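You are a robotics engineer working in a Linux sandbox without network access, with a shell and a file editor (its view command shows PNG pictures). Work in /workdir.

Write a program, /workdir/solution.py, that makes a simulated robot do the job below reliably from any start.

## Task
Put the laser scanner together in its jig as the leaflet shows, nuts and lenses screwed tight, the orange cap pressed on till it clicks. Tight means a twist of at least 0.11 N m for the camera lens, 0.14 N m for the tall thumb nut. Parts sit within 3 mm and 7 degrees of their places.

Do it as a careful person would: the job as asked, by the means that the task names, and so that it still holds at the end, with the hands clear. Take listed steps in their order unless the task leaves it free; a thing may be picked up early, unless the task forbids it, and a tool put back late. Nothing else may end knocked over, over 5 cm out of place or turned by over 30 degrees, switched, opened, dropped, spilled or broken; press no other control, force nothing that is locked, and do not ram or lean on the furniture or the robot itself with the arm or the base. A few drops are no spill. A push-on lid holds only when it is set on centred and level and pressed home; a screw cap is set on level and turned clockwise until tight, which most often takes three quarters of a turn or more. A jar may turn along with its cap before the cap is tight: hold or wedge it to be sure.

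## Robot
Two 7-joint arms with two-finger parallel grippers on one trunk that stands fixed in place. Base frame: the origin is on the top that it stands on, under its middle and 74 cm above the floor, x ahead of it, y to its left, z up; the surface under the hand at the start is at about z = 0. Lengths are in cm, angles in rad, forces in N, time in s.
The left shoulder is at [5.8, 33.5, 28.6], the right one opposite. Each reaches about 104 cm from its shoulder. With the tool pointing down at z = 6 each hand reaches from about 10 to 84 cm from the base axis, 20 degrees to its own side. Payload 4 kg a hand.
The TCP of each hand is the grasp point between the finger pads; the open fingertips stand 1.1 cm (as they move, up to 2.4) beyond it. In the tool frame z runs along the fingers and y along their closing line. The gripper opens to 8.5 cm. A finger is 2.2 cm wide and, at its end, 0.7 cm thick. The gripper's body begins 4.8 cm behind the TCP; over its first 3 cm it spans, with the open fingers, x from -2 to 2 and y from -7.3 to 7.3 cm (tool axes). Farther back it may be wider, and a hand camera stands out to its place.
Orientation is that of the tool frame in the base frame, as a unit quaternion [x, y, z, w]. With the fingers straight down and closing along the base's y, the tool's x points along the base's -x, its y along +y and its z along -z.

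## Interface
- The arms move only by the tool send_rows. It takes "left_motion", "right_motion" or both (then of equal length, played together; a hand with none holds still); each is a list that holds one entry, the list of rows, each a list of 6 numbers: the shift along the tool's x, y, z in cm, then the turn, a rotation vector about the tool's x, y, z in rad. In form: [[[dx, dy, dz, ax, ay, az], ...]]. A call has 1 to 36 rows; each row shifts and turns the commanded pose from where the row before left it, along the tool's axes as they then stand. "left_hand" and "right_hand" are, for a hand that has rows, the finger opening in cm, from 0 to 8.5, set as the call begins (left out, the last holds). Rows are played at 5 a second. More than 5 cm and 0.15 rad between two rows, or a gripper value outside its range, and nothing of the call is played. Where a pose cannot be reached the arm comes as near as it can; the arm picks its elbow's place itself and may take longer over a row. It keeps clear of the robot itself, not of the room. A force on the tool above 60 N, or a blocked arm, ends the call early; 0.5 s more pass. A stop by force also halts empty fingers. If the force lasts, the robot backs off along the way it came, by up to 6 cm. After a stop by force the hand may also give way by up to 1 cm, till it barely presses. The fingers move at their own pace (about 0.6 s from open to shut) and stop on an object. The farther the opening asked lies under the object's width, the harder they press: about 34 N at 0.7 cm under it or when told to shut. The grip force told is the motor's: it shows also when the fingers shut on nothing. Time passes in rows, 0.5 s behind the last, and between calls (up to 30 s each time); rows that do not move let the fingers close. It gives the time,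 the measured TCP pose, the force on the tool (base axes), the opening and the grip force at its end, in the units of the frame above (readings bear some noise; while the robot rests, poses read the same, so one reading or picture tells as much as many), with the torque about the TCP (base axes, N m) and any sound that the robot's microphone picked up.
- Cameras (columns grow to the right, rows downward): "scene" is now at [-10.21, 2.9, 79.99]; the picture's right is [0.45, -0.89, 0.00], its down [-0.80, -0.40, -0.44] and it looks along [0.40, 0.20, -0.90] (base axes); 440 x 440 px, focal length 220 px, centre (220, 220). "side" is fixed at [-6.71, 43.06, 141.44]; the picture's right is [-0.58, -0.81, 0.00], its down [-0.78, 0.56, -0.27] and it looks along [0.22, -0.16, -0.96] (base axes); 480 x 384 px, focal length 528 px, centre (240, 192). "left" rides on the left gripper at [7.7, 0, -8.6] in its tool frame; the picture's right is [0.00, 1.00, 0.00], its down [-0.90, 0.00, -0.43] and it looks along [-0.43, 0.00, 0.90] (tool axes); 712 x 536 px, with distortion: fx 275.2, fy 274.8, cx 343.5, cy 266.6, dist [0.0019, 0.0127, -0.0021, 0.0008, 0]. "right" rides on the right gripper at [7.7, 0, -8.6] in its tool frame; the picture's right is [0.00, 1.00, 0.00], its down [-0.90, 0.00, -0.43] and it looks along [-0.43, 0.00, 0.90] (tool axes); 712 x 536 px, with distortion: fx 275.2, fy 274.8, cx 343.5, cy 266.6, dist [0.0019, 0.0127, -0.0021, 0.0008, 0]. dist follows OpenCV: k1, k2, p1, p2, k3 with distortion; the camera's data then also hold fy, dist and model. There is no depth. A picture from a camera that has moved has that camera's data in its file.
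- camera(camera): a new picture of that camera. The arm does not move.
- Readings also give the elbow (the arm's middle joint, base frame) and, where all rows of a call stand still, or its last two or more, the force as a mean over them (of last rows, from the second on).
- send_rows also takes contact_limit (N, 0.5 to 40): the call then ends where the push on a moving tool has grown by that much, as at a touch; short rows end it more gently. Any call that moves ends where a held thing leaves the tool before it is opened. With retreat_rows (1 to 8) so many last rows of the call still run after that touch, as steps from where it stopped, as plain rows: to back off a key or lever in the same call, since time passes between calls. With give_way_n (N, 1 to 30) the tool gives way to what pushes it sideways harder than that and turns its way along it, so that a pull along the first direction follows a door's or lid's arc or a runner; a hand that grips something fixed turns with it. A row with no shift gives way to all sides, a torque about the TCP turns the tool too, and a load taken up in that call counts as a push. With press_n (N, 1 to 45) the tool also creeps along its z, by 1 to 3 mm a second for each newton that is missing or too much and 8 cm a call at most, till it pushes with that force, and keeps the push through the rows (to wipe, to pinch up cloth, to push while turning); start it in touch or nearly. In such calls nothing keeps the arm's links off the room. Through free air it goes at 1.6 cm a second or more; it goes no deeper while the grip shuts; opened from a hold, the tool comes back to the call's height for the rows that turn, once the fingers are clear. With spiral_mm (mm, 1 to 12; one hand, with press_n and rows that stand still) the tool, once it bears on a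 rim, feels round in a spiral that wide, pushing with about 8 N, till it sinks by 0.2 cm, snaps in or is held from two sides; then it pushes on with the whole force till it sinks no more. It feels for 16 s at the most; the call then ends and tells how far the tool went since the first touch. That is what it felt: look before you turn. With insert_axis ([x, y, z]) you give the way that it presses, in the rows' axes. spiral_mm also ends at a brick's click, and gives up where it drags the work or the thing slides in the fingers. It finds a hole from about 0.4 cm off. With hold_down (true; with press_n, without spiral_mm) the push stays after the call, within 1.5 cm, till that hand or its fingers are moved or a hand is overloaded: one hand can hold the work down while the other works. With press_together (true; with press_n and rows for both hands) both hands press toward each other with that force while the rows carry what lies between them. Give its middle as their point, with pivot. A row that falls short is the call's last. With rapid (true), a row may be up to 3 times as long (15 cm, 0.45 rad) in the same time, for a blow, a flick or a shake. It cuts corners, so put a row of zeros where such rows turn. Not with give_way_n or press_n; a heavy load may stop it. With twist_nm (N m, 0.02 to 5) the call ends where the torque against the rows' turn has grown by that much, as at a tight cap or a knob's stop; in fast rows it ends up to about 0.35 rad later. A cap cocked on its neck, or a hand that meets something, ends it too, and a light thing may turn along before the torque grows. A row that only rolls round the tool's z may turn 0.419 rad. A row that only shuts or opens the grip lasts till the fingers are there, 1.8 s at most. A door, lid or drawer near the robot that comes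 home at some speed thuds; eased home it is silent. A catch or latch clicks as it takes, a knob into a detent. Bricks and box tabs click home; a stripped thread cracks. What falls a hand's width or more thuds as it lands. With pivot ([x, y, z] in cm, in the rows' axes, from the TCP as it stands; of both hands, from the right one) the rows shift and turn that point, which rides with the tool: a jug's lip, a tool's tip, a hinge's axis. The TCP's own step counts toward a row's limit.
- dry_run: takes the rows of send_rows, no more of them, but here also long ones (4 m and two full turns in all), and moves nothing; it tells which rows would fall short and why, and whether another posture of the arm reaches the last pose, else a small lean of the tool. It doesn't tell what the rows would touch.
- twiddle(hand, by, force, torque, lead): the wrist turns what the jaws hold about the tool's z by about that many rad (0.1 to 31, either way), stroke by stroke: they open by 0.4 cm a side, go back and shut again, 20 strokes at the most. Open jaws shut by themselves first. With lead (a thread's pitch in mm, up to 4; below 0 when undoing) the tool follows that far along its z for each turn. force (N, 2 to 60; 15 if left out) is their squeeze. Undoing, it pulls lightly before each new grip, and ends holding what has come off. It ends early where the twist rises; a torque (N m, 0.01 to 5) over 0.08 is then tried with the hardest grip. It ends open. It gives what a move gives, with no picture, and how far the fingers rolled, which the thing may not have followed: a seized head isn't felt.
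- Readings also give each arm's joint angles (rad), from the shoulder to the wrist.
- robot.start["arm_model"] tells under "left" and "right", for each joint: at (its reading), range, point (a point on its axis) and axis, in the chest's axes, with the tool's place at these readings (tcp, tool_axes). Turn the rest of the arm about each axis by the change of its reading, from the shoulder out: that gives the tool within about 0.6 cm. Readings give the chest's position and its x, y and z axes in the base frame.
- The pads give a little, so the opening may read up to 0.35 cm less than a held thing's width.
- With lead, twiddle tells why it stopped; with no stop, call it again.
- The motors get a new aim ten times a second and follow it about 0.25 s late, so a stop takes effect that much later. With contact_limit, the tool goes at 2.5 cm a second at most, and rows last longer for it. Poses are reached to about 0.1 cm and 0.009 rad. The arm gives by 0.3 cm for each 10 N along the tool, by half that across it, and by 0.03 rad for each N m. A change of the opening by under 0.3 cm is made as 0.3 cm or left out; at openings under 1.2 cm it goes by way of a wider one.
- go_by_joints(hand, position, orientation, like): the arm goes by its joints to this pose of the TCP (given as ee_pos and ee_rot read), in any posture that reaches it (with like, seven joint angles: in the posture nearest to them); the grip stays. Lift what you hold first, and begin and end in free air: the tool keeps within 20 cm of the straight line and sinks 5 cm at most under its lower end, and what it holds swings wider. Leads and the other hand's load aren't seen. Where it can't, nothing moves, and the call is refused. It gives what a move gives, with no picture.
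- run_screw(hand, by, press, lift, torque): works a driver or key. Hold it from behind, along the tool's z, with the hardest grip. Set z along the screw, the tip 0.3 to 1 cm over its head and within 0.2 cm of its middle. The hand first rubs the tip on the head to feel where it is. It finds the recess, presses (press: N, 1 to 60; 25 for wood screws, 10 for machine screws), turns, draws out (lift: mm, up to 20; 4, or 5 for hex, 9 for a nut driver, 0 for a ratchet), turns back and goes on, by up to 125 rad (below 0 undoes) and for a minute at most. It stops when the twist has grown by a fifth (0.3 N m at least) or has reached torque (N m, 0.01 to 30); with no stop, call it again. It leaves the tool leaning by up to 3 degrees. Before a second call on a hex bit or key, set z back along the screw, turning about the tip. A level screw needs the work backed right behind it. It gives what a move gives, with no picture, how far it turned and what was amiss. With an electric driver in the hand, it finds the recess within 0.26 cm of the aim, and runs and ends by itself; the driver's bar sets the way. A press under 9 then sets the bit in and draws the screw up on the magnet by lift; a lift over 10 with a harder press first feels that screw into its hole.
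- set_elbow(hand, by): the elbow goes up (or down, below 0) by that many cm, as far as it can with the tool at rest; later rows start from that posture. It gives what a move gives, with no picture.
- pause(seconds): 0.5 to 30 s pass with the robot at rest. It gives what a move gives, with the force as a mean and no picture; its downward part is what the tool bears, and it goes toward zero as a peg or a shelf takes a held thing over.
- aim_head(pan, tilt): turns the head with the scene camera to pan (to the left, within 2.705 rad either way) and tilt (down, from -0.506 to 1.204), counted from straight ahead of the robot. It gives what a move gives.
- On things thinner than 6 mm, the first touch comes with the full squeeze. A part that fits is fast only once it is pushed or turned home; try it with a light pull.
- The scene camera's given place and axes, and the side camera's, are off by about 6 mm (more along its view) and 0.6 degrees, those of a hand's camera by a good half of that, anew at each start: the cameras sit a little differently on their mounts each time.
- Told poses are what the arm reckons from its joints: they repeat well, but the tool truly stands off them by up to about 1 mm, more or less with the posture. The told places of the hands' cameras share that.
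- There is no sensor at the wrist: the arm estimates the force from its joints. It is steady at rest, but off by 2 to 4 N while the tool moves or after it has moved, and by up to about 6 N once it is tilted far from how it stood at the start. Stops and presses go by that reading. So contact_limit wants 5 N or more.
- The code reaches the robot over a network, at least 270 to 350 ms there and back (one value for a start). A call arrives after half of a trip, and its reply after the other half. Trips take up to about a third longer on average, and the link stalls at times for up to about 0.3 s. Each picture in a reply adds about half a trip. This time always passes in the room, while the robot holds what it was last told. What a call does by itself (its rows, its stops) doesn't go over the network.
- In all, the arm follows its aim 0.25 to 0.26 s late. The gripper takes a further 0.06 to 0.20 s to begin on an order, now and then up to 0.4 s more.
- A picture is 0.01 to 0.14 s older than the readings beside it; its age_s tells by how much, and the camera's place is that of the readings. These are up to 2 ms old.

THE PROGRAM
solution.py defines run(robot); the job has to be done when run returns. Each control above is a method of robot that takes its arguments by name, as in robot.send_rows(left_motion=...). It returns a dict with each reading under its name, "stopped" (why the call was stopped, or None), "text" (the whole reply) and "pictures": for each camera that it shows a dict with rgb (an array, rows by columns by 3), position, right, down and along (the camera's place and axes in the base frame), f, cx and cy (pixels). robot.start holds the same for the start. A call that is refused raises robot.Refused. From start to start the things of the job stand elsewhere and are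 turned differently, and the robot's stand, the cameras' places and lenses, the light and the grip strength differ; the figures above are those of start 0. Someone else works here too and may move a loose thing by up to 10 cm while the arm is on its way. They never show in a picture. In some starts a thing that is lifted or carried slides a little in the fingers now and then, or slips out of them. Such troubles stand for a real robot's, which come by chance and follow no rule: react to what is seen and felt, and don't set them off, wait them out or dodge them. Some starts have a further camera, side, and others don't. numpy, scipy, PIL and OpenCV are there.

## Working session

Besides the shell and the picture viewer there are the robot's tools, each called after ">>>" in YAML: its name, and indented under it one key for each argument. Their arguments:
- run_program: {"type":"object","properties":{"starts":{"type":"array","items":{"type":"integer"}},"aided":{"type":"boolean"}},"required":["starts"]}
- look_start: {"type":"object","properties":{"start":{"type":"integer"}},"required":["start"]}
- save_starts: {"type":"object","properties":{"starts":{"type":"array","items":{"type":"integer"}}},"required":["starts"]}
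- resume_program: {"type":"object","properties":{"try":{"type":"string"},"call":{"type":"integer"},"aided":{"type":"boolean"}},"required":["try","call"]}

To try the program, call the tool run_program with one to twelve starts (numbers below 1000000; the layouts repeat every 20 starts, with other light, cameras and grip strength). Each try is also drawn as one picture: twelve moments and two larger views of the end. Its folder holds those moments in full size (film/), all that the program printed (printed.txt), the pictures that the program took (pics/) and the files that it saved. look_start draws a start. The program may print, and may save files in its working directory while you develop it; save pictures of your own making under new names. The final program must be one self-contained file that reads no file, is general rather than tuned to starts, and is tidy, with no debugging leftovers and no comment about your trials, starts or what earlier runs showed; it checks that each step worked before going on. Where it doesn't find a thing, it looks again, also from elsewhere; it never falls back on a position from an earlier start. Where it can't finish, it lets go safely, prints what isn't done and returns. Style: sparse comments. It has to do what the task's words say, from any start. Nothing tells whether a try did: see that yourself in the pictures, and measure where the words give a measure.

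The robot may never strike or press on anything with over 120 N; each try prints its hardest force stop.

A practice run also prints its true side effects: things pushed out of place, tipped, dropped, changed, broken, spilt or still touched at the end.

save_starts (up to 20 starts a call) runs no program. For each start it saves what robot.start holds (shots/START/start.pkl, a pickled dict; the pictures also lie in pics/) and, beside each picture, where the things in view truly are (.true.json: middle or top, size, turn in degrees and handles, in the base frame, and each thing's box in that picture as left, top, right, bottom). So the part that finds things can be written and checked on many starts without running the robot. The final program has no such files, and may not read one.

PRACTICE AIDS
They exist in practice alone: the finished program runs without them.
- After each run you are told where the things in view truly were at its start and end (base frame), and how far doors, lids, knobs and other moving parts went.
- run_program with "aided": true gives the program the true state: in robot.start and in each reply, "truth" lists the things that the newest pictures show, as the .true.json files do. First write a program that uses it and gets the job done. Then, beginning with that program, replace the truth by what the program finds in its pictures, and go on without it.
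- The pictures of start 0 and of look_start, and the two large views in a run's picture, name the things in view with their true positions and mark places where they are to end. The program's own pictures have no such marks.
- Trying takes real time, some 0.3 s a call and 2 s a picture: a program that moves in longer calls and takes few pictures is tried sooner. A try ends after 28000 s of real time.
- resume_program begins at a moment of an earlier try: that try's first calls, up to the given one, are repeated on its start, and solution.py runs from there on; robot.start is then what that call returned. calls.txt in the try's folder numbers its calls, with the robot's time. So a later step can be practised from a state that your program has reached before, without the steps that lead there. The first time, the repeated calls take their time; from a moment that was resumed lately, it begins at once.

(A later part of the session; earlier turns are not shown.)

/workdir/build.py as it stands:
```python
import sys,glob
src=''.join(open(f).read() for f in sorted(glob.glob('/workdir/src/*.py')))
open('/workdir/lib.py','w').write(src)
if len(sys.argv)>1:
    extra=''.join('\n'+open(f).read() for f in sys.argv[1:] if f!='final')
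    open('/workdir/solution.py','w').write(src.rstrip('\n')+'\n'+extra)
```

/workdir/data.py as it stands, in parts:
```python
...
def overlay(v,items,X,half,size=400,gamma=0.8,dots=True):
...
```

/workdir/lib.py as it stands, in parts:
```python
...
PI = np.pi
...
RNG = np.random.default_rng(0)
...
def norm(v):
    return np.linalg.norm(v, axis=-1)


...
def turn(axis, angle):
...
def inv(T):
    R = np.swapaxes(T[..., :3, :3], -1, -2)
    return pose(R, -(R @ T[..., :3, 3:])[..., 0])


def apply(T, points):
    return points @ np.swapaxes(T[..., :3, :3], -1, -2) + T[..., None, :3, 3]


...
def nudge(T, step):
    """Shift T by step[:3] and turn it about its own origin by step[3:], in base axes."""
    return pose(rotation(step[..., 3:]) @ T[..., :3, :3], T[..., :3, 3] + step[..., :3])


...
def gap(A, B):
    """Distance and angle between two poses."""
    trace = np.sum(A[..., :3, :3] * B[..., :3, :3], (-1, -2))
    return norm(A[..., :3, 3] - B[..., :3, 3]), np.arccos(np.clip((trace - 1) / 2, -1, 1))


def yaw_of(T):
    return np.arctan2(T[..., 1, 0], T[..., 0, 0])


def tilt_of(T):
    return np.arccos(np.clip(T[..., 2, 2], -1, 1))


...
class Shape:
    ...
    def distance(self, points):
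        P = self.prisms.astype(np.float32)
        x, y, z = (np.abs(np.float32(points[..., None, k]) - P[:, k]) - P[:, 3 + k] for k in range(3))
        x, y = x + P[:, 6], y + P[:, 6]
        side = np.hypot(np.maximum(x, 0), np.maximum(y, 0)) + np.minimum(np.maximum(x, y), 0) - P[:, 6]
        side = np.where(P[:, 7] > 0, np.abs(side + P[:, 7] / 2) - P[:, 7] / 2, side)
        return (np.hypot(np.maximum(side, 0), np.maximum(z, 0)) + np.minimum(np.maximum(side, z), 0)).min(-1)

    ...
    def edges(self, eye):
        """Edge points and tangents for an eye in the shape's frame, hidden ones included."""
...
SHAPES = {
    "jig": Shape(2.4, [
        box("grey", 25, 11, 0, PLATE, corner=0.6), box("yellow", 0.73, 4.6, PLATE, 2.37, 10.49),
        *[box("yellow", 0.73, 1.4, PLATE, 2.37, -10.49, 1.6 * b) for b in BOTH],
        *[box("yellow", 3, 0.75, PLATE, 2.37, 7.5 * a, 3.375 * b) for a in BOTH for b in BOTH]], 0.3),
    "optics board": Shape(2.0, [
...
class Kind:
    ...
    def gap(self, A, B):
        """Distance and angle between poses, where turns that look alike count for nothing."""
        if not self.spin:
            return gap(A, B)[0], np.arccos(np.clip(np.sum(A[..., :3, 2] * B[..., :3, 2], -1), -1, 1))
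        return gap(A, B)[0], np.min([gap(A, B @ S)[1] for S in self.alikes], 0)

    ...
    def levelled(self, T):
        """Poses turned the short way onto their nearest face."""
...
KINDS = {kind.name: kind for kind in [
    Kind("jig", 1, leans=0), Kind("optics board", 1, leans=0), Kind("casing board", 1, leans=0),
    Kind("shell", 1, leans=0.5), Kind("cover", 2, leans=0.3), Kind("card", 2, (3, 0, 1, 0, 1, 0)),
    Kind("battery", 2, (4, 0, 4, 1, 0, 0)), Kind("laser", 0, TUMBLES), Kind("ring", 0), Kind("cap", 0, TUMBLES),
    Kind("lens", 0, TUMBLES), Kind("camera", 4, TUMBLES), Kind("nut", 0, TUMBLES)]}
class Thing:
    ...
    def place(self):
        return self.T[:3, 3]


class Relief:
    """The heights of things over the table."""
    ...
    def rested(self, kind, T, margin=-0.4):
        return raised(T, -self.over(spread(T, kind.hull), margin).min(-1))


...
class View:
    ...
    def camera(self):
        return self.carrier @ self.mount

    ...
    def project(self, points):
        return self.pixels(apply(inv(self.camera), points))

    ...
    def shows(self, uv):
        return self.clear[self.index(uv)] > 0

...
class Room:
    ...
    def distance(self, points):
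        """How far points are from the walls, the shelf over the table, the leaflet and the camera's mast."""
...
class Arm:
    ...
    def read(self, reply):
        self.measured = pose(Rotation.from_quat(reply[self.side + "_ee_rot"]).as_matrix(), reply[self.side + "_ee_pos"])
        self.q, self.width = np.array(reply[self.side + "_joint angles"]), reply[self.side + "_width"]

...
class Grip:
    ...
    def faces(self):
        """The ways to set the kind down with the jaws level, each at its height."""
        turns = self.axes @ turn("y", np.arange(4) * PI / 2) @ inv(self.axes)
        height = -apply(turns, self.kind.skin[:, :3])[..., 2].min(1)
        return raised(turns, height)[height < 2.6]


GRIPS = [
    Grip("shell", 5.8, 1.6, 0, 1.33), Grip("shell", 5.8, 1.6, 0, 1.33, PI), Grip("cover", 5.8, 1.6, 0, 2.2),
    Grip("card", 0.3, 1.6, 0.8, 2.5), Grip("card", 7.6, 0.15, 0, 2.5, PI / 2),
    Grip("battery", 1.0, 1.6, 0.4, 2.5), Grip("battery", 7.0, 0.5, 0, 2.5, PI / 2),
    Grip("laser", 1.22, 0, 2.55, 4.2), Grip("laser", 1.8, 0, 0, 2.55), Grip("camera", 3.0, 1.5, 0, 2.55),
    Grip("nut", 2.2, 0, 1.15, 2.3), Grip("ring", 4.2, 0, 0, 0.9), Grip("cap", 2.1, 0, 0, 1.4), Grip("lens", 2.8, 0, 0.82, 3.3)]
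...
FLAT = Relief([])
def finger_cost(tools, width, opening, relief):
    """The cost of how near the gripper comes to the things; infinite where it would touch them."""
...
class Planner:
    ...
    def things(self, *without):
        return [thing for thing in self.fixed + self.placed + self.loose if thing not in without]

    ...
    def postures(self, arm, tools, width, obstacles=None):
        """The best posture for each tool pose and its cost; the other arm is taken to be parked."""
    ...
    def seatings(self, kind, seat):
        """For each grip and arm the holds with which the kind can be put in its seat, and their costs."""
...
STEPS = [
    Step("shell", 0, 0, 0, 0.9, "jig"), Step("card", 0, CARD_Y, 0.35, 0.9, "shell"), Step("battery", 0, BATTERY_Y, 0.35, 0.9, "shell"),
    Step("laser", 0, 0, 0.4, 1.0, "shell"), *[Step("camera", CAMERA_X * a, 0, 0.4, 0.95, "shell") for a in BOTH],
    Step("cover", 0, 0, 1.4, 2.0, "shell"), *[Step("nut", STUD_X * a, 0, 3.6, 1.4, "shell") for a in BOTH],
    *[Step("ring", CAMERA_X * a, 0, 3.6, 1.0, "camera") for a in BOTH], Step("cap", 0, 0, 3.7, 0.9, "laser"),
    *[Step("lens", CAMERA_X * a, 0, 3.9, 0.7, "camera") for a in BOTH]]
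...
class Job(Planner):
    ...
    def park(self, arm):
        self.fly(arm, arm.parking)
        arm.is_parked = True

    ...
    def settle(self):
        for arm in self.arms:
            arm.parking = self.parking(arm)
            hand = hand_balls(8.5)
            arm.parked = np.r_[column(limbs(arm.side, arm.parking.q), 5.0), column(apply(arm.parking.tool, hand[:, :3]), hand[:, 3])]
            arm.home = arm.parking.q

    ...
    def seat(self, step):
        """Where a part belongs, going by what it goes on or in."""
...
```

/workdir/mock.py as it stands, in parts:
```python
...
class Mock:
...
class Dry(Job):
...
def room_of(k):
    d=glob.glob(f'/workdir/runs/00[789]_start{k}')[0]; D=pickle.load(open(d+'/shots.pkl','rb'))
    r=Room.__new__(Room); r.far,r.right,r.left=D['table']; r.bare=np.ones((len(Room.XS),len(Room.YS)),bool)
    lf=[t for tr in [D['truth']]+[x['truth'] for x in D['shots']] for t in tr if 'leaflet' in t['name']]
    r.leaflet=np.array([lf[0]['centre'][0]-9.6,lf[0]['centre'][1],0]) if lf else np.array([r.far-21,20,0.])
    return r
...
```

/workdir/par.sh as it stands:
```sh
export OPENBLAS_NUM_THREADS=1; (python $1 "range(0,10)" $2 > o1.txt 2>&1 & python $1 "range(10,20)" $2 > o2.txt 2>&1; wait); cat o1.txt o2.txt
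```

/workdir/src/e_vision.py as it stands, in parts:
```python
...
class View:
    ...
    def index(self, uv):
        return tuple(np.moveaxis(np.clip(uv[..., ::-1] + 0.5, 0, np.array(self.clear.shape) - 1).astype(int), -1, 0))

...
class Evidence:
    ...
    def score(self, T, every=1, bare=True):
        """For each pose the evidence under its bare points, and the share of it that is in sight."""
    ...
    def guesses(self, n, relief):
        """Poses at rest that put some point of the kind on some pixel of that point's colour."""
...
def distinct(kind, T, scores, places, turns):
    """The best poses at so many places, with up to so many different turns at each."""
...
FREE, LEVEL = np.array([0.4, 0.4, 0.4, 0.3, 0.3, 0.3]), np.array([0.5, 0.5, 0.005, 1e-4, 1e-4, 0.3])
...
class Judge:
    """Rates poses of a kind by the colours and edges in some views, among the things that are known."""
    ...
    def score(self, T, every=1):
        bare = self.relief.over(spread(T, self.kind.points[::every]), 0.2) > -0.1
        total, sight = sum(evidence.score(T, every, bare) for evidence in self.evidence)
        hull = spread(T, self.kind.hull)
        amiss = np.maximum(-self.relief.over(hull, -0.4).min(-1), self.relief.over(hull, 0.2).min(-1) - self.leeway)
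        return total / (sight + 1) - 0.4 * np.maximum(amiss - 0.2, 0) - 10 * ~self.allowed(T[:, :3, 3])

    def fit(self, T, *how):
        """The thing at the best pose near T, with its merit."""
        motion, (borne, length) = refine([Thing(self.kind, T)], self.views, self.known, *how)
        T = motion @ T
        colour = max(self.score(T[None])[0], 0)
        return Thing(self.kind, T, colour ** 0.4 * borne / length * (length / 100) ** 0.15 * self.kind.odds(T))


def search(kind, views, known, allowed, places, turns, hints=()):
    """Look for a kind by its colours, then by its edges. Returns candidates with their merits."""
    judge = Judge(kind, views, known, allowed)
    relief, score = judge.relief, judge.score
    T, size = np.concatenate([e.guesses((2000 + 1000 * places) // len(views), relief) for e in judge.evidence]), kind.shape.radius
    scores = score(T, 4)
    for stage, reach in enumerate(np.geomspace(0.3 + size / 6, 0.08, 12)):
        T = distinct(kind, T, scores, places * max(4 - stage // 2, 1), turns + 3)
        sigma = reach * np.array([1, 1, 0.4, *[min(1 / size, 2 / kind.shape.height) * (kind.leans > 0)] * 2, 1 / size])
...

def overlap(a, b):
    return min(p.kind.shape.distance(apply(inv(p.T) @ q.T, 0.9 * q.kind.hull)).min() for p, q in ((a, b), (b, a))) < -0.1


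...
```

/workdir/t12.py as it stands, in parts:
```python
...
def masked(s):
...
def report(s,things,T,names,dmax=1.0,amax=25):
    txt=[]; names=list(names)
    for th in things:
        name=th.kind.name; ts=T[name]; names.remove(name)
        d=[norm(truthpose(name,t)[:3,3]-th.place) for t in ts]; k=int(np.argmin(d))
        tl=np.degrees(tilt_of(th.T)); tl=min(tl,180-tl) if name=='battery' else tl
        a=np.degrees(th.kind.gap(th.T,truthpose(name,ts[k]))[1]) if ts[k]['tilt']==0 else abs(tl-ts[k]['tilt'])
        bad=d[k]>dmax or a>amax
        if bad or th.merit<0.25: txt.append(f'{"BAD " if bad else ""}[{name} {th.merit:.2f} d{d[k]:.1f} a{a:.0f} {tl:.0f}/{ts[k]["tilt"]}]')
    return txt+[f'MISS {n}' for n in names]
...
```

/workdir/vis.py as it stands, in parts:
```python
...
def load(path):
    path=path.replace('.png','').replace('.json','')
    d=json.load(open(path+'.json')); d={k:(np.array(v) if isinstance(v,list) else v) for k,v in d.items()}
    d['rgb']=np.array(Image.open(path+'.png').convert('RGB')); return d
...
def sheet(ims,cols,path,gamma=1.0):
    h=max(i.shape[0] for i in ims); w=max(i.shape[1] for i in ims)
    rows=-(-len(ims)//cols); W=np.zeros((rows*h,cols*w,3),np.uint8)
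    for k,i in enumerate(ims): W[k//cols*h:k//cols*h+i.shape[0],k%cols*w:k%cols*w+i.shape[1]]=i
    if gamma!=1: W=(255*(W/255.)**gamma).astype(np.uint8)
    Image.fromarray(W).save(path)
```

```bash
cd /workdir && time bash par.sh mock.py
```

```text
layout 0
  sweep 9 t69 park [14. 68. 22.] [ 14. -68.  22.]
  laser    tilt 90 at [30.75 12.45  0.9 ] right w1.22 play 1.4 cost 4.4 lean 0 -> table [21.32 15.25  2.83] lean 0 tilt 90 t282 cpu5
  laser    tilt 90 at [20.05 13.61  0.9 ] right w1.22 play 1.4 cost 4.4 lean 37 -> table [17.52 19.92  4.87] lean 52 tilt 0 t314 cpu7
   LIMIT right [ 1.29  2.04 -0.11 -1.06 -0.32  2.78  2.45]
   LIMIT right [ 1.15  1.88  0.04 -0.69 -0.35  2.56  2.67]
   LIMIT right [ 1.15  1.88  0.04 -0.69 -0.35  2.56  2.67]
   LIMIT right [ 1.15  1.86  0.04 -0.69 -0.35  2.58  2.66]
   LIMIT right [ 1.16  1.82  0.03 -0.68 -0.35  2.62  2.64]
  camera   tilt 90 at [ 31.9  -17.58   1.5 ] right w3.0 play 1.4 cost 2.3 lean 38 -> table [ 39.57 -21.62   2.74] lean 52 tilt 0 t423 cpu9
   SETBACK the nut can't be got at
   SETBACK the nut can't be got at
   SETBACK the nut can't be got at
   SETBACK the nut can't be got at
   SETBACK the nut can't be got at
   SETBACK the nut can't be got at
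   SETBACK the nut can't be got at
   SETBACK the nut can't be got at
   SETBACK the nut can't be got at
   SETBACK the nut can't be got at
  FAILED the nut can't be got at
  end t764 calls 263 pics 110 cpu 68
layout 1
  sweep 9 t72 park [14. 68. 22.] [ 14. -68.  22.]
   SETBACK the battery can't be got at
   SETBACK the battery can't be got at
   SETBACK the battery can't be got at
   SETBACK the battery can't be got at
   SETBACK the battery can't be got at
   SETBACK the battery can't be got at
   SETBACK the battery can't be got at
   SETBACK the battery can't be got at
   SETBACK the battery can't be got at
   SETBACK the battery can't be got at
  FAILED the battery can't be got at
  end t324 calls 94 pics 58 cpu 56
layout 2
  sweep 9 t68 park [14. 68. 22.] [ 14. -68.  22.]
   SETBACK the battery can't be got at
   SETBACK the battery can't be got at
   SETBACK the battery can't be got at
   SETBACK the battery can't be got at
   SETBACK the battery can't be got at
   SETBACK the battery can't be got at
   SETBACK the battery can't be got at
   SETBACK the battery can't be got at
   SETBACK the battery can't be got at
   SETBACK the battery can't be got at
  FAILED the battery can't be got at
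  end t352 calls 103 pics 58 cpu 58
layout 3
  sweep 9 t70 park [14. 60. 22.] [ 14. -68.  22.]
  lens     tilt 180 at [ 21.07 -37.72   1.66] left w2.8 play 1.4 cost 4.5 lean 45 -> table [ 14.36 -12.55   2.92] lean 45 tilt 90 t1426 cpu11
  lens     tilt 90 at [ 13.44 -13.17   1.4 ] left w2.8 play 1.4 cost 3.5 lean 45 -> table [ 14.91 -10.5    3.3 ] lean 45 tilt 0 t1488 cpu11
  end t1762 calls 424 pics 129 cpu 12
layout 4
  sweep 9 t66 park [14. 68. 22.] [ 14. -68.  22.]
   SETBACK the cap can't be got at
   SETBACK the cap can't be got at
   SETBACK the cap can't be got at
  cap      tilt 85 at [45.92 -9.71  0.96] left w2.1 play 0.8 cost 4.6 lean 18 -> table [ 48.3  -16.88   3.06] lean 22 tilt 90 t1133 cpu35
  cap      tilt 90 at [ 48.8  -17.54   1.05] left w2.1 play 0.8 cost 3.9 lean 0 -> table [ 49.91 -14.84   2.7 ] lean 0 tilt 90 t1183 cpu39
  cap      tilt 90 at [ 49.91 -14.84   1.05] left w2.1 play 1.4 cost 5.6 lean 60 -> table [ 48.86 -14.14   2.81] lean 30 tilt 0 t1219 cpu40
  lens     tilt 86 at [ 28.02 -22.73   1.33] right w2.8 play 1.4 cost 3.3 lean 49 -> table [ 21.82 -23.56   3.45] lean 38 tilt 0 t1580 cpu42
   LIMIT right [-0.59  0.7   0.03  2.48 -1.03  0.85 -3.08]
  end t1868 calls 452 pics 146 cpu 43
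layout 5
  sweep 9 t69 park [14. 68. 22.] [ 14. -68.  22.]
  lens     tilt 91 at [ 45.44 -23.39   1.22] right w2.8 play 1.4 cost 3.2 lean 31 -> table [ 42.27 -30.19   2.94] lean 60 tilt 0 t1383 cpu12
  end t1661 calls 386 pics 125 cpu 13
layout 6
  sweep 9 t76 park [14. 60. 22.] [ 14. -68.  22.]
   SETBACK the battery can't be got at
   SETBACK the battery can't be got at
   SETBACK the battery can't be got at
   SETBACK the battery can't be got at
   SETBACK the battery can't be got at
   SETBACK the battery can't be got at
   SETBACK the battery can't be got at
   SETBACK the battery can't be got at
   SETBACK the battery can't be got at
   SETBACK the battery can't be got at
  FAILED the battery can't be got at
  end t351 calls 100 pics 58 cpu 73
layout 7
  sweep 9 t84 park [14. 68. 22.] [ 14. -68.  22.]
  card     tilt 0 at [16.35 43.66  2.03] left w7.6 play 1.4 cost 5.4 lean 23 -> seat t168 cpu2
  end t1658 calls 382 pics 121 cpu 12
layout 8
  sweep 9 t67 park [14. 68. 22.] [ 14. -68.  22.]
  camera   tilt 92 at [53.14 -0.26  1.24] left w3.0 play 1.4 cost 4.8 lean 35 -> table [ 45.21 -22.2    3.61] lean 38 tilt 90 t326 cpu6
  camera   tilt 90 at [ 47.24 -20.85   1.5 ] left w3.0 play 1.4 cost 3.1 lean 30 -> table [ 47.79 -22.62   2.54] lean 60 tilt 0 t373 cpu8
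  lens     tilt 87 at [ 29.96 -18.69   1.27] right w2.8 play 1.4 cost 2.8 lean 42 -> table [ 41.46 -33.3    3.3 ] lean 45 tilt 0 t1484 cpu15
  end t1767 calls 425 pics 133 cpu 16
layout 9
  sweep 9 t71 park [14. 68. 22.] [ 14. -68.  22.]
   SETBACK the nut can't be got at
   SETBACK the nut can't be got at
   SETBACK the nut can't be got at
   SETBACK the nut can't be got at
   SETBACK the nut can't be got at
   SETBACK the nut can't be got at
   SETBACK the nut can't be got at
   SETBACK the nut can't be got at
   SETBACK the nut can't be got at
   SETBACK the nut can't be got at
  FAILED the nut can't be got at
  end t619 calls 210 pics 98 cpu 82
layout 10
  sweep 9 t80 park [14. 52. 22.] [ 14. -68.  22.]
   SETBACK the battery can't be got at
   SETBACK the battery can't be got at
   SETBACK the battery can't be got at
   SETBACK the battery can't be got at
   SETBACK the battery can't be got at
   SETBACK the battery can't be got at
   SETBACK the battery can't be got at
   SETBACK the battery can't be got at
   SETBACK the battery can't be got at
   SETBACK the battery can't be got at
  FAILED the battery can't be got at
  end t384 calls 104 pics 58 cpu 78
layout 11
  sweep 9 t70 park [14. 56. 22.] [ 14. -68.  22.]
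  laser    tilt 89 at [ 24.58 -12.73   0.67] left w1.22 play 1.4 cost 3.3 lean 44 -> table [24.2  -8.76  4.74] lean 45 tilt 0 t289 cpu4
   LIMIT left [ 0.78  0.68  0.    2.55  0.68 -0.83  0.07]
   SETBACK the cap can't be got at
   SETBACK the cap can't be got at
   SETBACK the cap can't be got at
   SETBACK the cap can't be got at
   SETBACK the cap can't be got at
   SETBACK the cap can't be got at
   SETBACK the cap can't be got at
   SETBACK the cap can't be got at
   SETBACK the cap can't be got at
   SETBACK the cap can't be got at
  FAILED the cap can't be got at
  end t1308 calls 338 pics 134 cpu 85
layout 12
  sweep 9 t71 park [14. 68. 22.] [ 14. -68.  22.]
   SETBACK the battery can't be got at
   SETBACK the battery can't be got at
   SETBACK the battery can't be got at
   SETBACK the battery can't be got at
   SETBACK the battery can't be got at
   SETBACK the battery can't be got at
   SETBACK the battery can't be got at
   SETBACK the battery can't be got at
   SETBACK the battery can't be got at
   SETBACK the battery can't be got at
  FAILED the battery can't be got at
  end t319 calls 95 pics 58 cpu 59
layout 13
  sweep 9 t84 park [14. 60. 22.] [ 14. -68.  22.]
  card     tilt 0 at [15.28 29.    2.03] right w7.6 play 1.4 cost 5.5 lean 15 -> seat t170 cpu2
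   SETBACK the nut can't be got at
   SETBACK the nut can't be got at
   SETBACK the nut can't be got at
   SETBACK the nut can't be got at
   SETBACK the nut can't be got at
   SETBACK the nut can't be got at
   SETBACK the nut can't be got at
   SETBACK the nut can't be got at
   SETBACK the nut can't be got at
   SETBACK the nut can't be got at
  FAILED the nut can't be got at
  end t1154 calls 319 pics 106 cpu 100
layout 14
  sweep 9 t75 park [14. 56. 22.] [ 14. -68.  22.]
   SETBACK the nut can't be got at
   SETBACK the nut can't be got at
   SETBACK the nut can't be got at
   SETBACK the nut can't be got at
   SETBACK the nut can't be got at
   SETBACK the nut can't be got at
   SETBACK the nut can't be got at
   SETBACK the nut can't be got at
   SETBACK the nut can't be got at
   SETBACK the nut can't be got at
  FAILED the nut can't be got at
  end t857 calls 240 pics 106 cpu 89
layout 15
  sweep 9 t69 park [14. 68. 22.] [ 14. -68.  22.]
   SETBACK the shell can't be got at
   SETBACK the shell can't be got at
   SETBACK the shell can't be got at
   SETBACK the shell can't be got at
   SETBACK the shell can't be got at
   SETBACK the shell can't be got at
   SETBACK the shell can't be got at
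   SETBACK the shell can't be got at
   SETBACK the shell can't be got at
   SETBACK the shell can't be got at
  FAILED the shell can't be got at
  end t191 calls 51 pics 42 cpu 7
layout 16
  sweep 9 t73 park [14. 64. 22.] [ 14. -68.  22.]
   SETBACK the shell can't be got at
   SETBACK the shell can't be got at
   SETBACK the shell can't be got at
   SETBACK the shell can't be got at
   SETBACK the shell can't be got at
   SETBACK the shell can't be got at
   SETBACK the shell can't be got at
   SETBACK the shell can't be got at
   SETBACK the shell can't be got at
   SETBACK the shell can't be got at
  FAILED the shell can't be got at
  end t194 calls 52 pics 42 cpu 7
layout 17
  sweep 9 t73 park [14. 60. 22.] [ 14. -68.  22.]
  lens     tilt 89 at [ 53.72 -21.7    1.24] left w2.8 play 1.4 cost 4.2 lean 31 -> table [ 54.24 -26.15   3.03] lean 30 tilt 90 t1380 cpu13
  lens     tilt 90 at [ 54.56 -26.59   1.4 ] right w2.8 play 1.4 cost 3.1 lean 30 -> table [ 53.76 -40.32   2.94] lean 60 tilt 0 t1436 cpu14
  end t1705 calls 406 pics 129 cpu 15
layout 18
  sweep 9 t71 park [14. 56. 22.] [ 14. -68.  22.]
  end t1669 calls 383 pics 121 cpu 13
layout 19
  sweep 9 t73 park [14. 60. 22.] [ 14. -68.  22.]
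  nut      tilt 90 at [ 17.79 -21.42   1.1 ] left w2.2 play 1.4 cost 4.0 lean 30 -> table [ 15.97 -21.66   2.69] lean 60 tilt 0 t564 cpu8
  end t1719 calls 394 pics 125 cpu 13
real	8m19.506s
user	14m59.692s
sys	0m4.533s
```

```bash
cd /workdir && cat > t19.py <<'EOF'
from mock import *
def setup(k,name,idx=0):
    rb=Mock(k); j=Dry(rb); j.t0=time.process_time(); j.room=room_of(k); j.settle()
    for arm in j.arms: j.park(arm)
    for n,T,m in pickle.load(open(f'/workdir/cache/found{k}.pkl','rb')):
        (j.loose if KINDS[n].leans else j.fixed).append(Thing(KINDS[n],T,m))
    for st in STEPS:
        if st.name==name: break
        j.loose.remove([t for t in j.loose if t.kind.name==st.name][0]); j.placed.append(Thing(KINDS[st.name],j.seat(st)))
    th=sorted([t for t in j.loose if t.kind.name==name],key=lambda t:t.T[2,2])[idx]
    return j,th,st
if __name__=='__main__':
  for k,name in eval(sys.argv[1]):
    j,th,st=setup(k,name); print(k,name,th.place,'tilt',np.degrees(tilt_of(th.T)).round(),'yaw',np.degrees(yaw_of(th.T)).round(),'room',j.room.far,j.room.left,j.room.right,j.room.leaflet)
    print('  near',[(t.kind.name,t.place.round(1).tolist()) for t in j.things(th) if t.kind.shape.distance(apply(inv(t.T),apply(th.T,th.kind.hull))).min()<3])
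    relief=Relief(j.things(th)); se=j.seatings(th.kind,j.seat(st)); print('  seatings',[(g.width,a.side,len(h)) for g,a,h,c in se])
    for g in GRIPS:
        if g.kind is th.kind:
            fr=th.T@g.turns if th.kind.spin else th.T@turn('z',np.arctan2(th.T[2,1],th.T[2,0]))@g.turns
            tools=(fr@g.tools[:,None]); 
            for play in (1.4,0.8):
                c=finger_cost(tools.reshape(-1,4,4),g.width,g.width+play,relief).reshape(len(g.tools),-1)
                ok=np.isfinite(c).any(1); print('  grip',g.width,play,len(g.tools),'finger-free leans',sorted(set(np.degrees(g.lean[ok]).round().astype(int).tolist())))
            for arm in j.arms:
                q,s=j.postures(arm,tools.reshape(-1,4,4)[np.isfinite(c).ravel()],g.width+0.8); i=np.nonzero(np.isfinite(c))[0][np.isfinite(s)]
                print('     ',arm.side,sorted(set(np.degrees(g.lean[i]).round().astype(int).tolist())))
            for f in g.faces():
                ok=np.isfinite(finger_cost(f@g.tools,g.width,g.width+1.4,FLAT)); print('     face',np.degrees(tilt_of(f)).round(),sorted(set(np.degrees(g.lean[ok]).round().astype(int).tolist())))
EOF
OPENBLAS_NUM_THREADS=1 python t19.py "[(0,'nut'),(1,'battery'),(11,'cap'),(16,'shell'),(9,'nut'),(14,'nut')]"
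```

```text
0 nut [17.68 -4.    1.01] tilt 178.0 yaw 78.0 room 74.0 93.0 -42.0 [53.4 23.1  0. ]
  near []
  seatings [(2.2, 'left', 3), (2.2, 'right', 3)]
  grip 2.2 1.4 2478 finger-free leans [-180, -172, -165, -158, -150, -142, -135, -128, -120, 135, 142, 150, 158, 165, 172]
  grip 2.2 0.8 2478 finger-free leans [-180, -172, -165, -158, -150, -142, -135, -128, -120, 135, 142, 150, 158, 165, 172]
      left [-180, -172, -165, -158, -150, -142, -135, -128, 135, 142, 150, 158, 165, 172]
      right [-180, -172, -165, -158, -150, -142, -135, -128, -120, 135, 142, 150, 158, 165, 172]
     face 0.0 [-53, -45, -38, -30, -22, -15, -7, 0, 7, 15, 22, 30, 38, 45, 53, 60]
     face 90.0 [-135, -128, -120, -112, -105, -98, -90, -82, -75, -68, -60, -53, -45, -38]
     face 180.0 [-180, -172, -165, -158, -150, -142, -135, -128, 135, 142, 150, 158, 165, 172]
     face 90.0 [45, 53, 60, 68, 75, 82, 90, 98, 105, 112, 120, 128, 135, 142, 150]
1 battery [11.63 56.96  0.5 ] tilt 90.0 yaw -94.0 room 64.0 93.0 -40.0 [43.  25.8  0. ]
  near [('casing board', [26.3, 53.9, 0.8])]
  seatings [(1.0, 'left', 36), (1.0, 'right', 58), (7.0, 'left', 38), (7.0, 'right', 84)]
  grip 1.0 1.4 3360 finger-free leans []
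  grip 1.0 0.8 3360 finger-free leans []
      left []
      right []
     face 0.0 [-53, -45, -38, -30, -22, -15, -7, 0, 7, 15, 22, 30, 38, 45, 53, 60]
     face 180.0 [-180, -172, -165, -158, -150, -142, -135, -128, 135, 142, 150, 158, 165, 172]
  grip 7.0 1.4 3322 finger-free leans [-135, -128, -120, -112, -105, -98, -90, -82, -75, -68, -60, -53, -45, -38, 45, 53, 60, 68, 75, 82, 90, 98, 105, 112, 120, 128, 135, 142]
  grip 7.0 0.8 3322 finger-free leans [-135, -128, -120, -112, -105, -98, -90, -82, -75, -68, -60, -53, -45, -38, 45, 53, 60, 68, 75, 82, 90, 98, 105, 112, 120, 128, 135, 142]
      left [-135, -128, -120, -112, -105, -98, -90, -82, -75, -68, -60, -53, -45, -38, 45, 53, 60, 68, 75, 82, 90, 98, 105, 112, 120, 128, 135, 142]
      right []
     face 0.0 [-45, -38, -30, -22, -15, -7, 0, 7, 15, 22, 30, 38, 45, 53, 60]
     face 90.0 [-135, -128, -120, -112, -105, -98, -90, -82, -75, -68, -60, -53, -45, -38]
     face 180.0 [-180, -172, -165, -158, -150, -142, -135, -128, 135, 142, 150, 158, 165, 172]
     face 90.0 [45, 53, 60, 68, 75, 82, 90, 98, 105, 112, 120, 128, 135, 142, 150]
11 cap [ 28.42 -41.9    0.71] tilt 180.0 yaw 154.0 room 71.0 71.0 -65.0 [48.   1.7  0. ]
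  near [('optics board', [31.4, -27.0, 1.0])]
  seatings [(2.1, 'left', 3), (2.1, 'right', 3)]
  grip 2.1 1.4 2566 finger-free leans [-180, -172, -165, -158, -150, -142, -135, -128, -120, 135, 142, 150, 158, 165, 172]
  grip 2.1 0.8 2566 finger-free leans [-180, -172, -165, -158, -150, -142, -135, -128, -120, 135, 142, 150, 158, 165, 172]
      left [-165, -158, -150, -142, -135, -128, -120, 135, 142, 150, 158, 165]
      right [-180, -172, -165, -158, -150, -142, -135, -128, -120, 135, 142, 150, 158, 165, 172]
     face 0.0 [-45, -38, -30, -22, -15, -7, 0, 7, 15, 22, 30, 38, 45, 53, 60]
     face 90.0 [-135, -128, -120, -112, -105, -98, -90, -82, -75, -68, -60, -53, -45, -38]
     face 180.0 [-180, -172, -165, -158, -150, -142, -135, -128, 135, 142, 150, 158, 165, 172]
     face 90.0 [45, 53, 60, 68, 75, 82, 90, 98, 105, 112, 120, 128, 135, 142, 150]
16 shell [43.6  47.62  2.69] tilt 5.0 yaw -73.0 room 71.0 79.0 -56.0 [48.1 10.8  0. ]
  near [('casing board', [31.0, 39.2, 0.8])]
  seatings [(5.8, 'left', 150), (5.8, 'right', 150), (5.8, 'left', 150), (5.8, 'right', 150)]
  grip 5.8 1.4 3352 finger-free leans []
  grip 5.8 0.8 3352 finger-free leans []
      left []
      right []
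     face 0.0 [-45, -38, -30, -22, -15, -7, 0, 7, 15, 22, 30, 38, 45, 53, 60]
     face 180.0 [-180, -172, -165, -158, -150, -142, -135, -128, 128, 135, 142, 150, 158, 165, 172]
  grip 5.8 1.4 3352 finger-free leans []
  grip 5.8 0.8 3352 finger-free leans []
      left []
      right []
     face 0.0 [-45, -38, -30, -22, -15, -7, 0, 7, 15, 22, 30, 38, 45, 53, 60]
     face 180.0 [-180, -172, -165, -158, -150, -142, -135, -128, 128, 135, 142, 150, 158, 165, 172]
9 nut [ 41.73 -18.28   0.94] tilt 179.0 yaw 109.0 room 75.0 98.0 -41.0 [51.7 25.1  0. ]
  near []
  seatings [(2.2, 'left', 3), (2.2, 'right', 3)]
  grip 2.2 1.4 2478 finger-free leans [-180, -172, -165, -158, -150, -142, 142, 150, 158, 165, 172]
  grip 2.2 0.8 2478 finger-free leans [-180, -172, -165, -158, -150, -142, 142, 150, 158, 165, 172]
      left [-180, -172, -165, -158, -150, -142, 142, 150, 158, 165, 172]
      right [-180, -172, -165, -158, -150, -142, 142, 150, 158, 165, 172]
     face 0.0 [-53, -45, -38, -30, -22, -15, -7, 0, 7, 15, 22, 30, 38, 45, 53, 60]
     face 90.0 [-135, -128, -120, -112, -105, -98, -90, -82, -75, -68, -60, -53, -45, -38]
     face 180.0 [-180, -172, -165, -158, -150, -142, -135, -128, 135, 142, 150, 158, 165, 172]
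     face 90.0 [45, 53, 60, 68, 75, 82, 90, 98, 105, 112, 120, 128, 135, 142, 150]
14 nut [47.19 -4.2   1.02] tilt 176.0 yaw 152.0 room 73.0 72.0 -62.0 [52.7 11.6  0. ]
  near []
  seatings [(2.2, 'left', 3), (2.2, 'right', 3)]
  grip 2.2 1.4 2478 finger-free leans [-180, -172, -165, -158, -150, -142, -135, -128, -120, 128, 135, 142, 150, 158, 165, 172]
  grip 2.2 0.8 2478 finger-free leans [-180, -172, -165, -158, -150, -142, -135, -128, -120, 128, 135, 142, 150, 158, 165, 172]
      left [-180, -172, -165, -158, -150, -142, -135, -128, 142, 150, 158, 165, 172]
      right [-180, -172, -165, -158, -150, -142, -135, -128, 142, 150, 158, 165, 172]
     face 0.0 [-53, -45, -38, -30, -22, -15, -7, 0, 7, 15, 22, 30, 38, 45, 53, 60]
     face 90.0 [-135, -128, -120, -112, -105, -98, -90, -82, -75, -68, -60, -53, -45, -38]
     face 180.0 [-180, -172, -165, -158, -150, -142, -135, -128, 135, 142, 150, 158, 165, 172]
     face 90.0 [45, 53, 60, 68, 75, 82, 90, 98, 105, 112, 120, 128, 135, 142, 150]
```

```bash
cd /workdir && grep -E "START|shell|casing" all_truth.txt | cut -c1-100 | awk '/START/{printf "\n%s: ",$2} !/START/{printf "%s",$0}' | sed 's/  */ /g'; cat > t20.py <<'EOF'
from t12 import *
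s=int(sys.argv[1]); name=sys.argv[2]
V,T,M,tab=masked(s)
F=pickle.load(open(f'cache/found{s}.pkl','rb')); P=[t for n,t,m in F if n==name][0]
vs=sorted([v for v in V if v.shows(v.project(P[None,:3,3]))[0]],key=lambda v:norm(v.camera[:3,3]-P[:3,3]))[:4]
vis.sheet([overlay(v,[(SHAPES[n],t) for n,t,m in F if norm((t-P)[:3,3])<20],P[:3,3],14,500) for v in vs],2,'v/a.png')
EOF
python t20.py 16 shell
```

```text
0: back shell [43.0, 59.4, 4.1] -81.0 0 [1.6, 6.6] [21.4, 5.8, 5.0] 
1: back shell [36.0, 58.1, 4.0] -98.0 4 [0.8, 7.1] [21.4, 5.8, 5.0] 
2: back shell [37.3, 48.8, 4.1] 85.0 0 [1.6, 6.6] [21.4, 5.8, 5.0] 
3: back shell [43.7, 41.6, 3.9] -102.0 3 [0.8, 7.1] [21.4, 5.8, 5.0] 
4: back shell [40.3, 56.3, 4.0] -104.0 4 [0.8, 7.1] [21.4, 5.8, 5.0] casing parts board [30.6, 53.3, 0.8] -98.0 0 [0.0, 1.6] [24.0, 26.0, 1.6] 
5: back shell [39.3, 52.3, 3.9] 98.0 4 [0.7, 7.1] [21.4, 5.8, 5.0] 
6: back shell [47.1, 44.2, 3.9] 71.0 8 [0.0, 7.8] [21.4, 5.8, 5.0] 
7: back shell [35.2, 59.8, 3.7] -70.0 7 [-0.2, 7.6] [21.4, 5.8, 5.0] 
8: back shell [47.8, 64.9, 3.8] 122.0 16 [-0.1, 7.6] [21.4, 5.8, 5.0] 
9: back shell [42.1, 59.9, 4.1] -81.0 0 [1.6, 6.6] [21.4, 5.8, 5.0] 
10: back shell [42.7, 37.4, 4.0] 82.0 8 [0.0, 8.0] [21.4, 5.8, 5.0] 
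11: back shell [41.3, 32.9, 3.9] 94.0 4 [0.7, 7.1] [21.4, 5.8, 5.0] 
12: back shell [44.4, 60.2, 3.5] -89.0 25 [0.0, 7.1] [21.4, 5.8, 5.0] 
13: back shell [34.2, 33.7, 4.1] -93.0 0 [1.6, 6.6] [21.4, 5.8, 5.0] 
14: back shell [44.0, 35.2, 4.1] -90.0 0 [1.6, 6.6] [21.4, 5.8, 5.0] 
15: back shell [47.9, 53.3, 4.0] 54.0 11 [0.0, 8.0] [21.4, 5.8, 5.0] 
16: back shell [43.5, 48.5, 3.6] -71.0 18 [0.0, 7.3] [21.4, 5.8, 5.0] 
17: back shell [43.1, 33.5, 4.1] -91.0 0 [1.6, 6.6] [21.4, 5.8, 5.0] 
18: back shell [43.3, 40.4, 4.1] -83.0 0 [1.6, 6.6] [21.4, 5.8, 5.0] 
19: back shell [44.8, 36.8, 4.1] -90.0 0 [1.6, 6.6] [21.4, 5.8, 5.0] 
```

View /workdir/v/a.png

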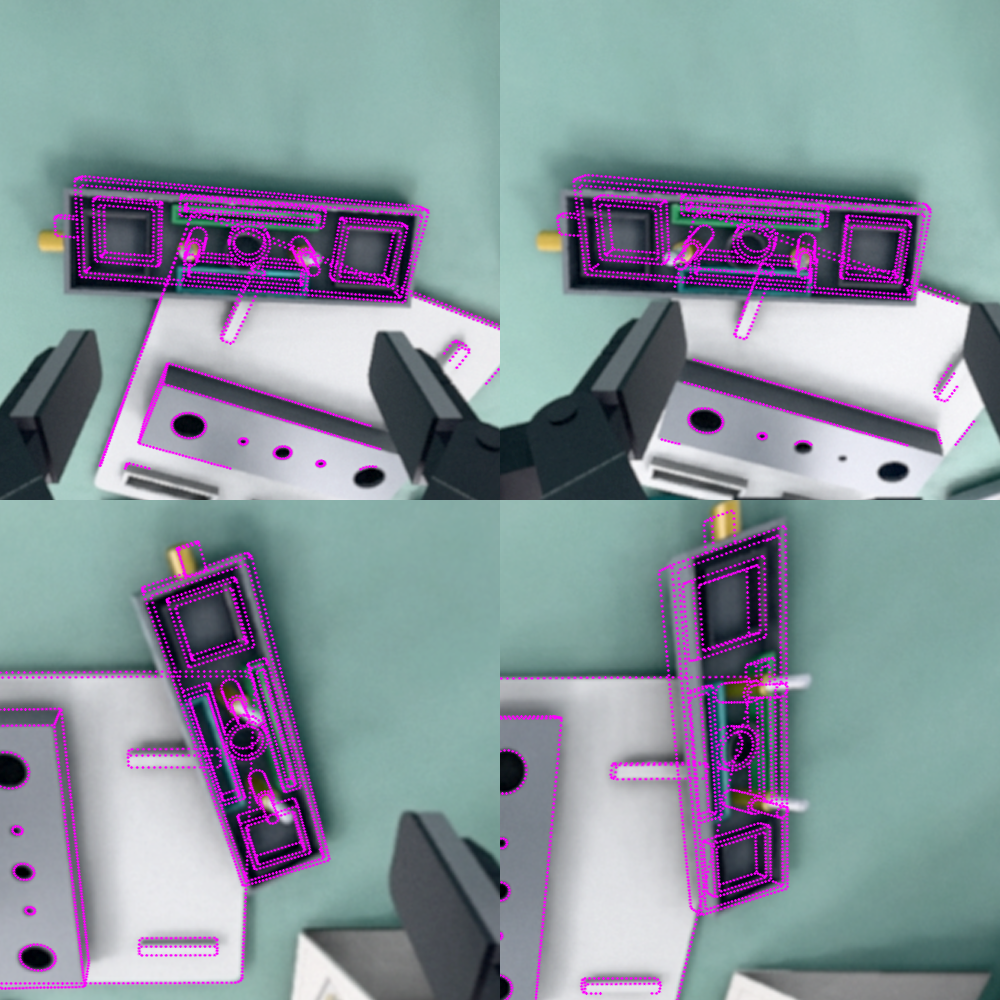

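```bash
cd /workdir && python - <<'EOF'
import re
p='src/e_vision.py'; s=open(p).read()
old=s[s.index('def search('):s.index('def overlap(')]
new='''def climb(judge, T, reaches, places, turns):
    """Shake poses about, keeping those whose colours fit best."""
    kind, scores = judge.kind, judge.score(T, 4)
    levers = np.array([norm(np.delete(kind.hull, k, 1)).max() for k in range(3)])
    for stage, reach in enumerate(reaches):
        T = distinct(kind, T, scores, places * max(4 - stage // 2, 1), turns + 3)
        steps = RNG.normal(size=(min(1800 // len(T), 50), len(T), 6)) * reach * np.r_[1, 1, 0.4, 1 / levers]
        steps *= (RNG.random(steps.shape) < 0.6) * [1, 1, 1, kind.leans > 0, kind.leans > 0, 1]
        steps[0] = 0
        steps[..., 3:] = (T[:, :3, :3] @ steps[..., 3:, None])[..., 0]
        tries = nudge(np.tile(T, (len(steps), 1, 1)), steps.reshape(-1, 6))
        tries[len(T)::5] = judge.relief.rested(kind, kind.levelled(tries[len(T)::5]))
        scores = judge.score(tries, 3 if reach > 0.16 else 1).reshape(len(steps), -1)
        T, scores = tries[scores.argmax(0) * len(T) + np.arange(len(T))], scores.max(0)
    good = scores > 0.2 * max(scores.max(), 0)
    return list(distinct(kind, T[good], scores[good], places, turns))


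def settle(judge, start):
    """Fits near a pose: a free one, and one that rests on a face."""
    kind, found = judge.kind, []
    if kind.leans:
        found.append(judge.fit(start))
        start = found[0].T
    level = min((judge.relief.rested(kind, kind.levelled(start[None]), margin)[0] for margin in (-0.4, 0)),
                key=lambda T: gap(T, start)[0])
    if gap(level, start)[1] < 0.4 and not judge.leeway:
        found.append(judge.fit(level, LEVEL, (0.35, 0.18, 0.08) if kind.leans else (1.2, 0.5, 0.15)))
        found[-1].merit *= 1.08
    return found


def search(kind, views, known, allowed, places, turns, hints=()):
    """Look for a kind by its colours, then by its edges. Returns candidates with their merits."""
    judge = Judge(kind, views, known, allowed)
    T = np.concatenate([e.guesses((2000 + 1000 * places) // len(views), judge.relief) for e in judge.evidence])
    starts = climb(judge, T, np.geomspace(0.3 + kind.shape.radius / 6, 0.08, 12), places, turns)
    if not kind.leans:
        starts = [T @ turn("z", k * PI / 2) for T in starts for k in range(4)]
    if kind.spin == 4:
        starts += [T @ turn("z", PI / 4) for T in starts[::turns]]
    found = [thing for T in starts + [T for T in hints if allowed(T[None, :3, 3])[0]] for thing in settle(judge, T)]
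    for _ in range(2) if found and kind.leans and kind.shape.radius > 5 else ():
        best = max(found, key=lambda thing: thing.merit).T
        for T in climb(judge, best @ turn("z", [0, PI]), np.geomspace(0.7, 0.08, 8), 1, 2):
            found += settle(judge, T)
    return found


'''
s=s.replace(old,new); open(p,'w').write(s)
EOF
python build.py; sed -i 's/if bad or th.merit<0.25/if bad or th.merit<0.25 or (name in("shell","cover") and th.merit<0.6)/' t12.py; time bash par.sh t12.py
```

```text
0 20s
1 15s
2 15s BAD [camera 0.40 d0.1 a28 0/0]
3 13s
4 15s BAD [cap 0.40 d0.1 a38 128/90] BAD [lens 0.23 d0.8 a65 25/90]
5 17s
6 15s
7 13s
8 16s
9 16s
10 23s
11 16s
12 17s
13 16s
14 15s
15 16s BAD [optics board 0.68 d0.1 a180 0/0]
16 16s
17 14s
18 13s
19 17s
real	2m55.948s
user	5m36.591s
sys	0m4.932s
```

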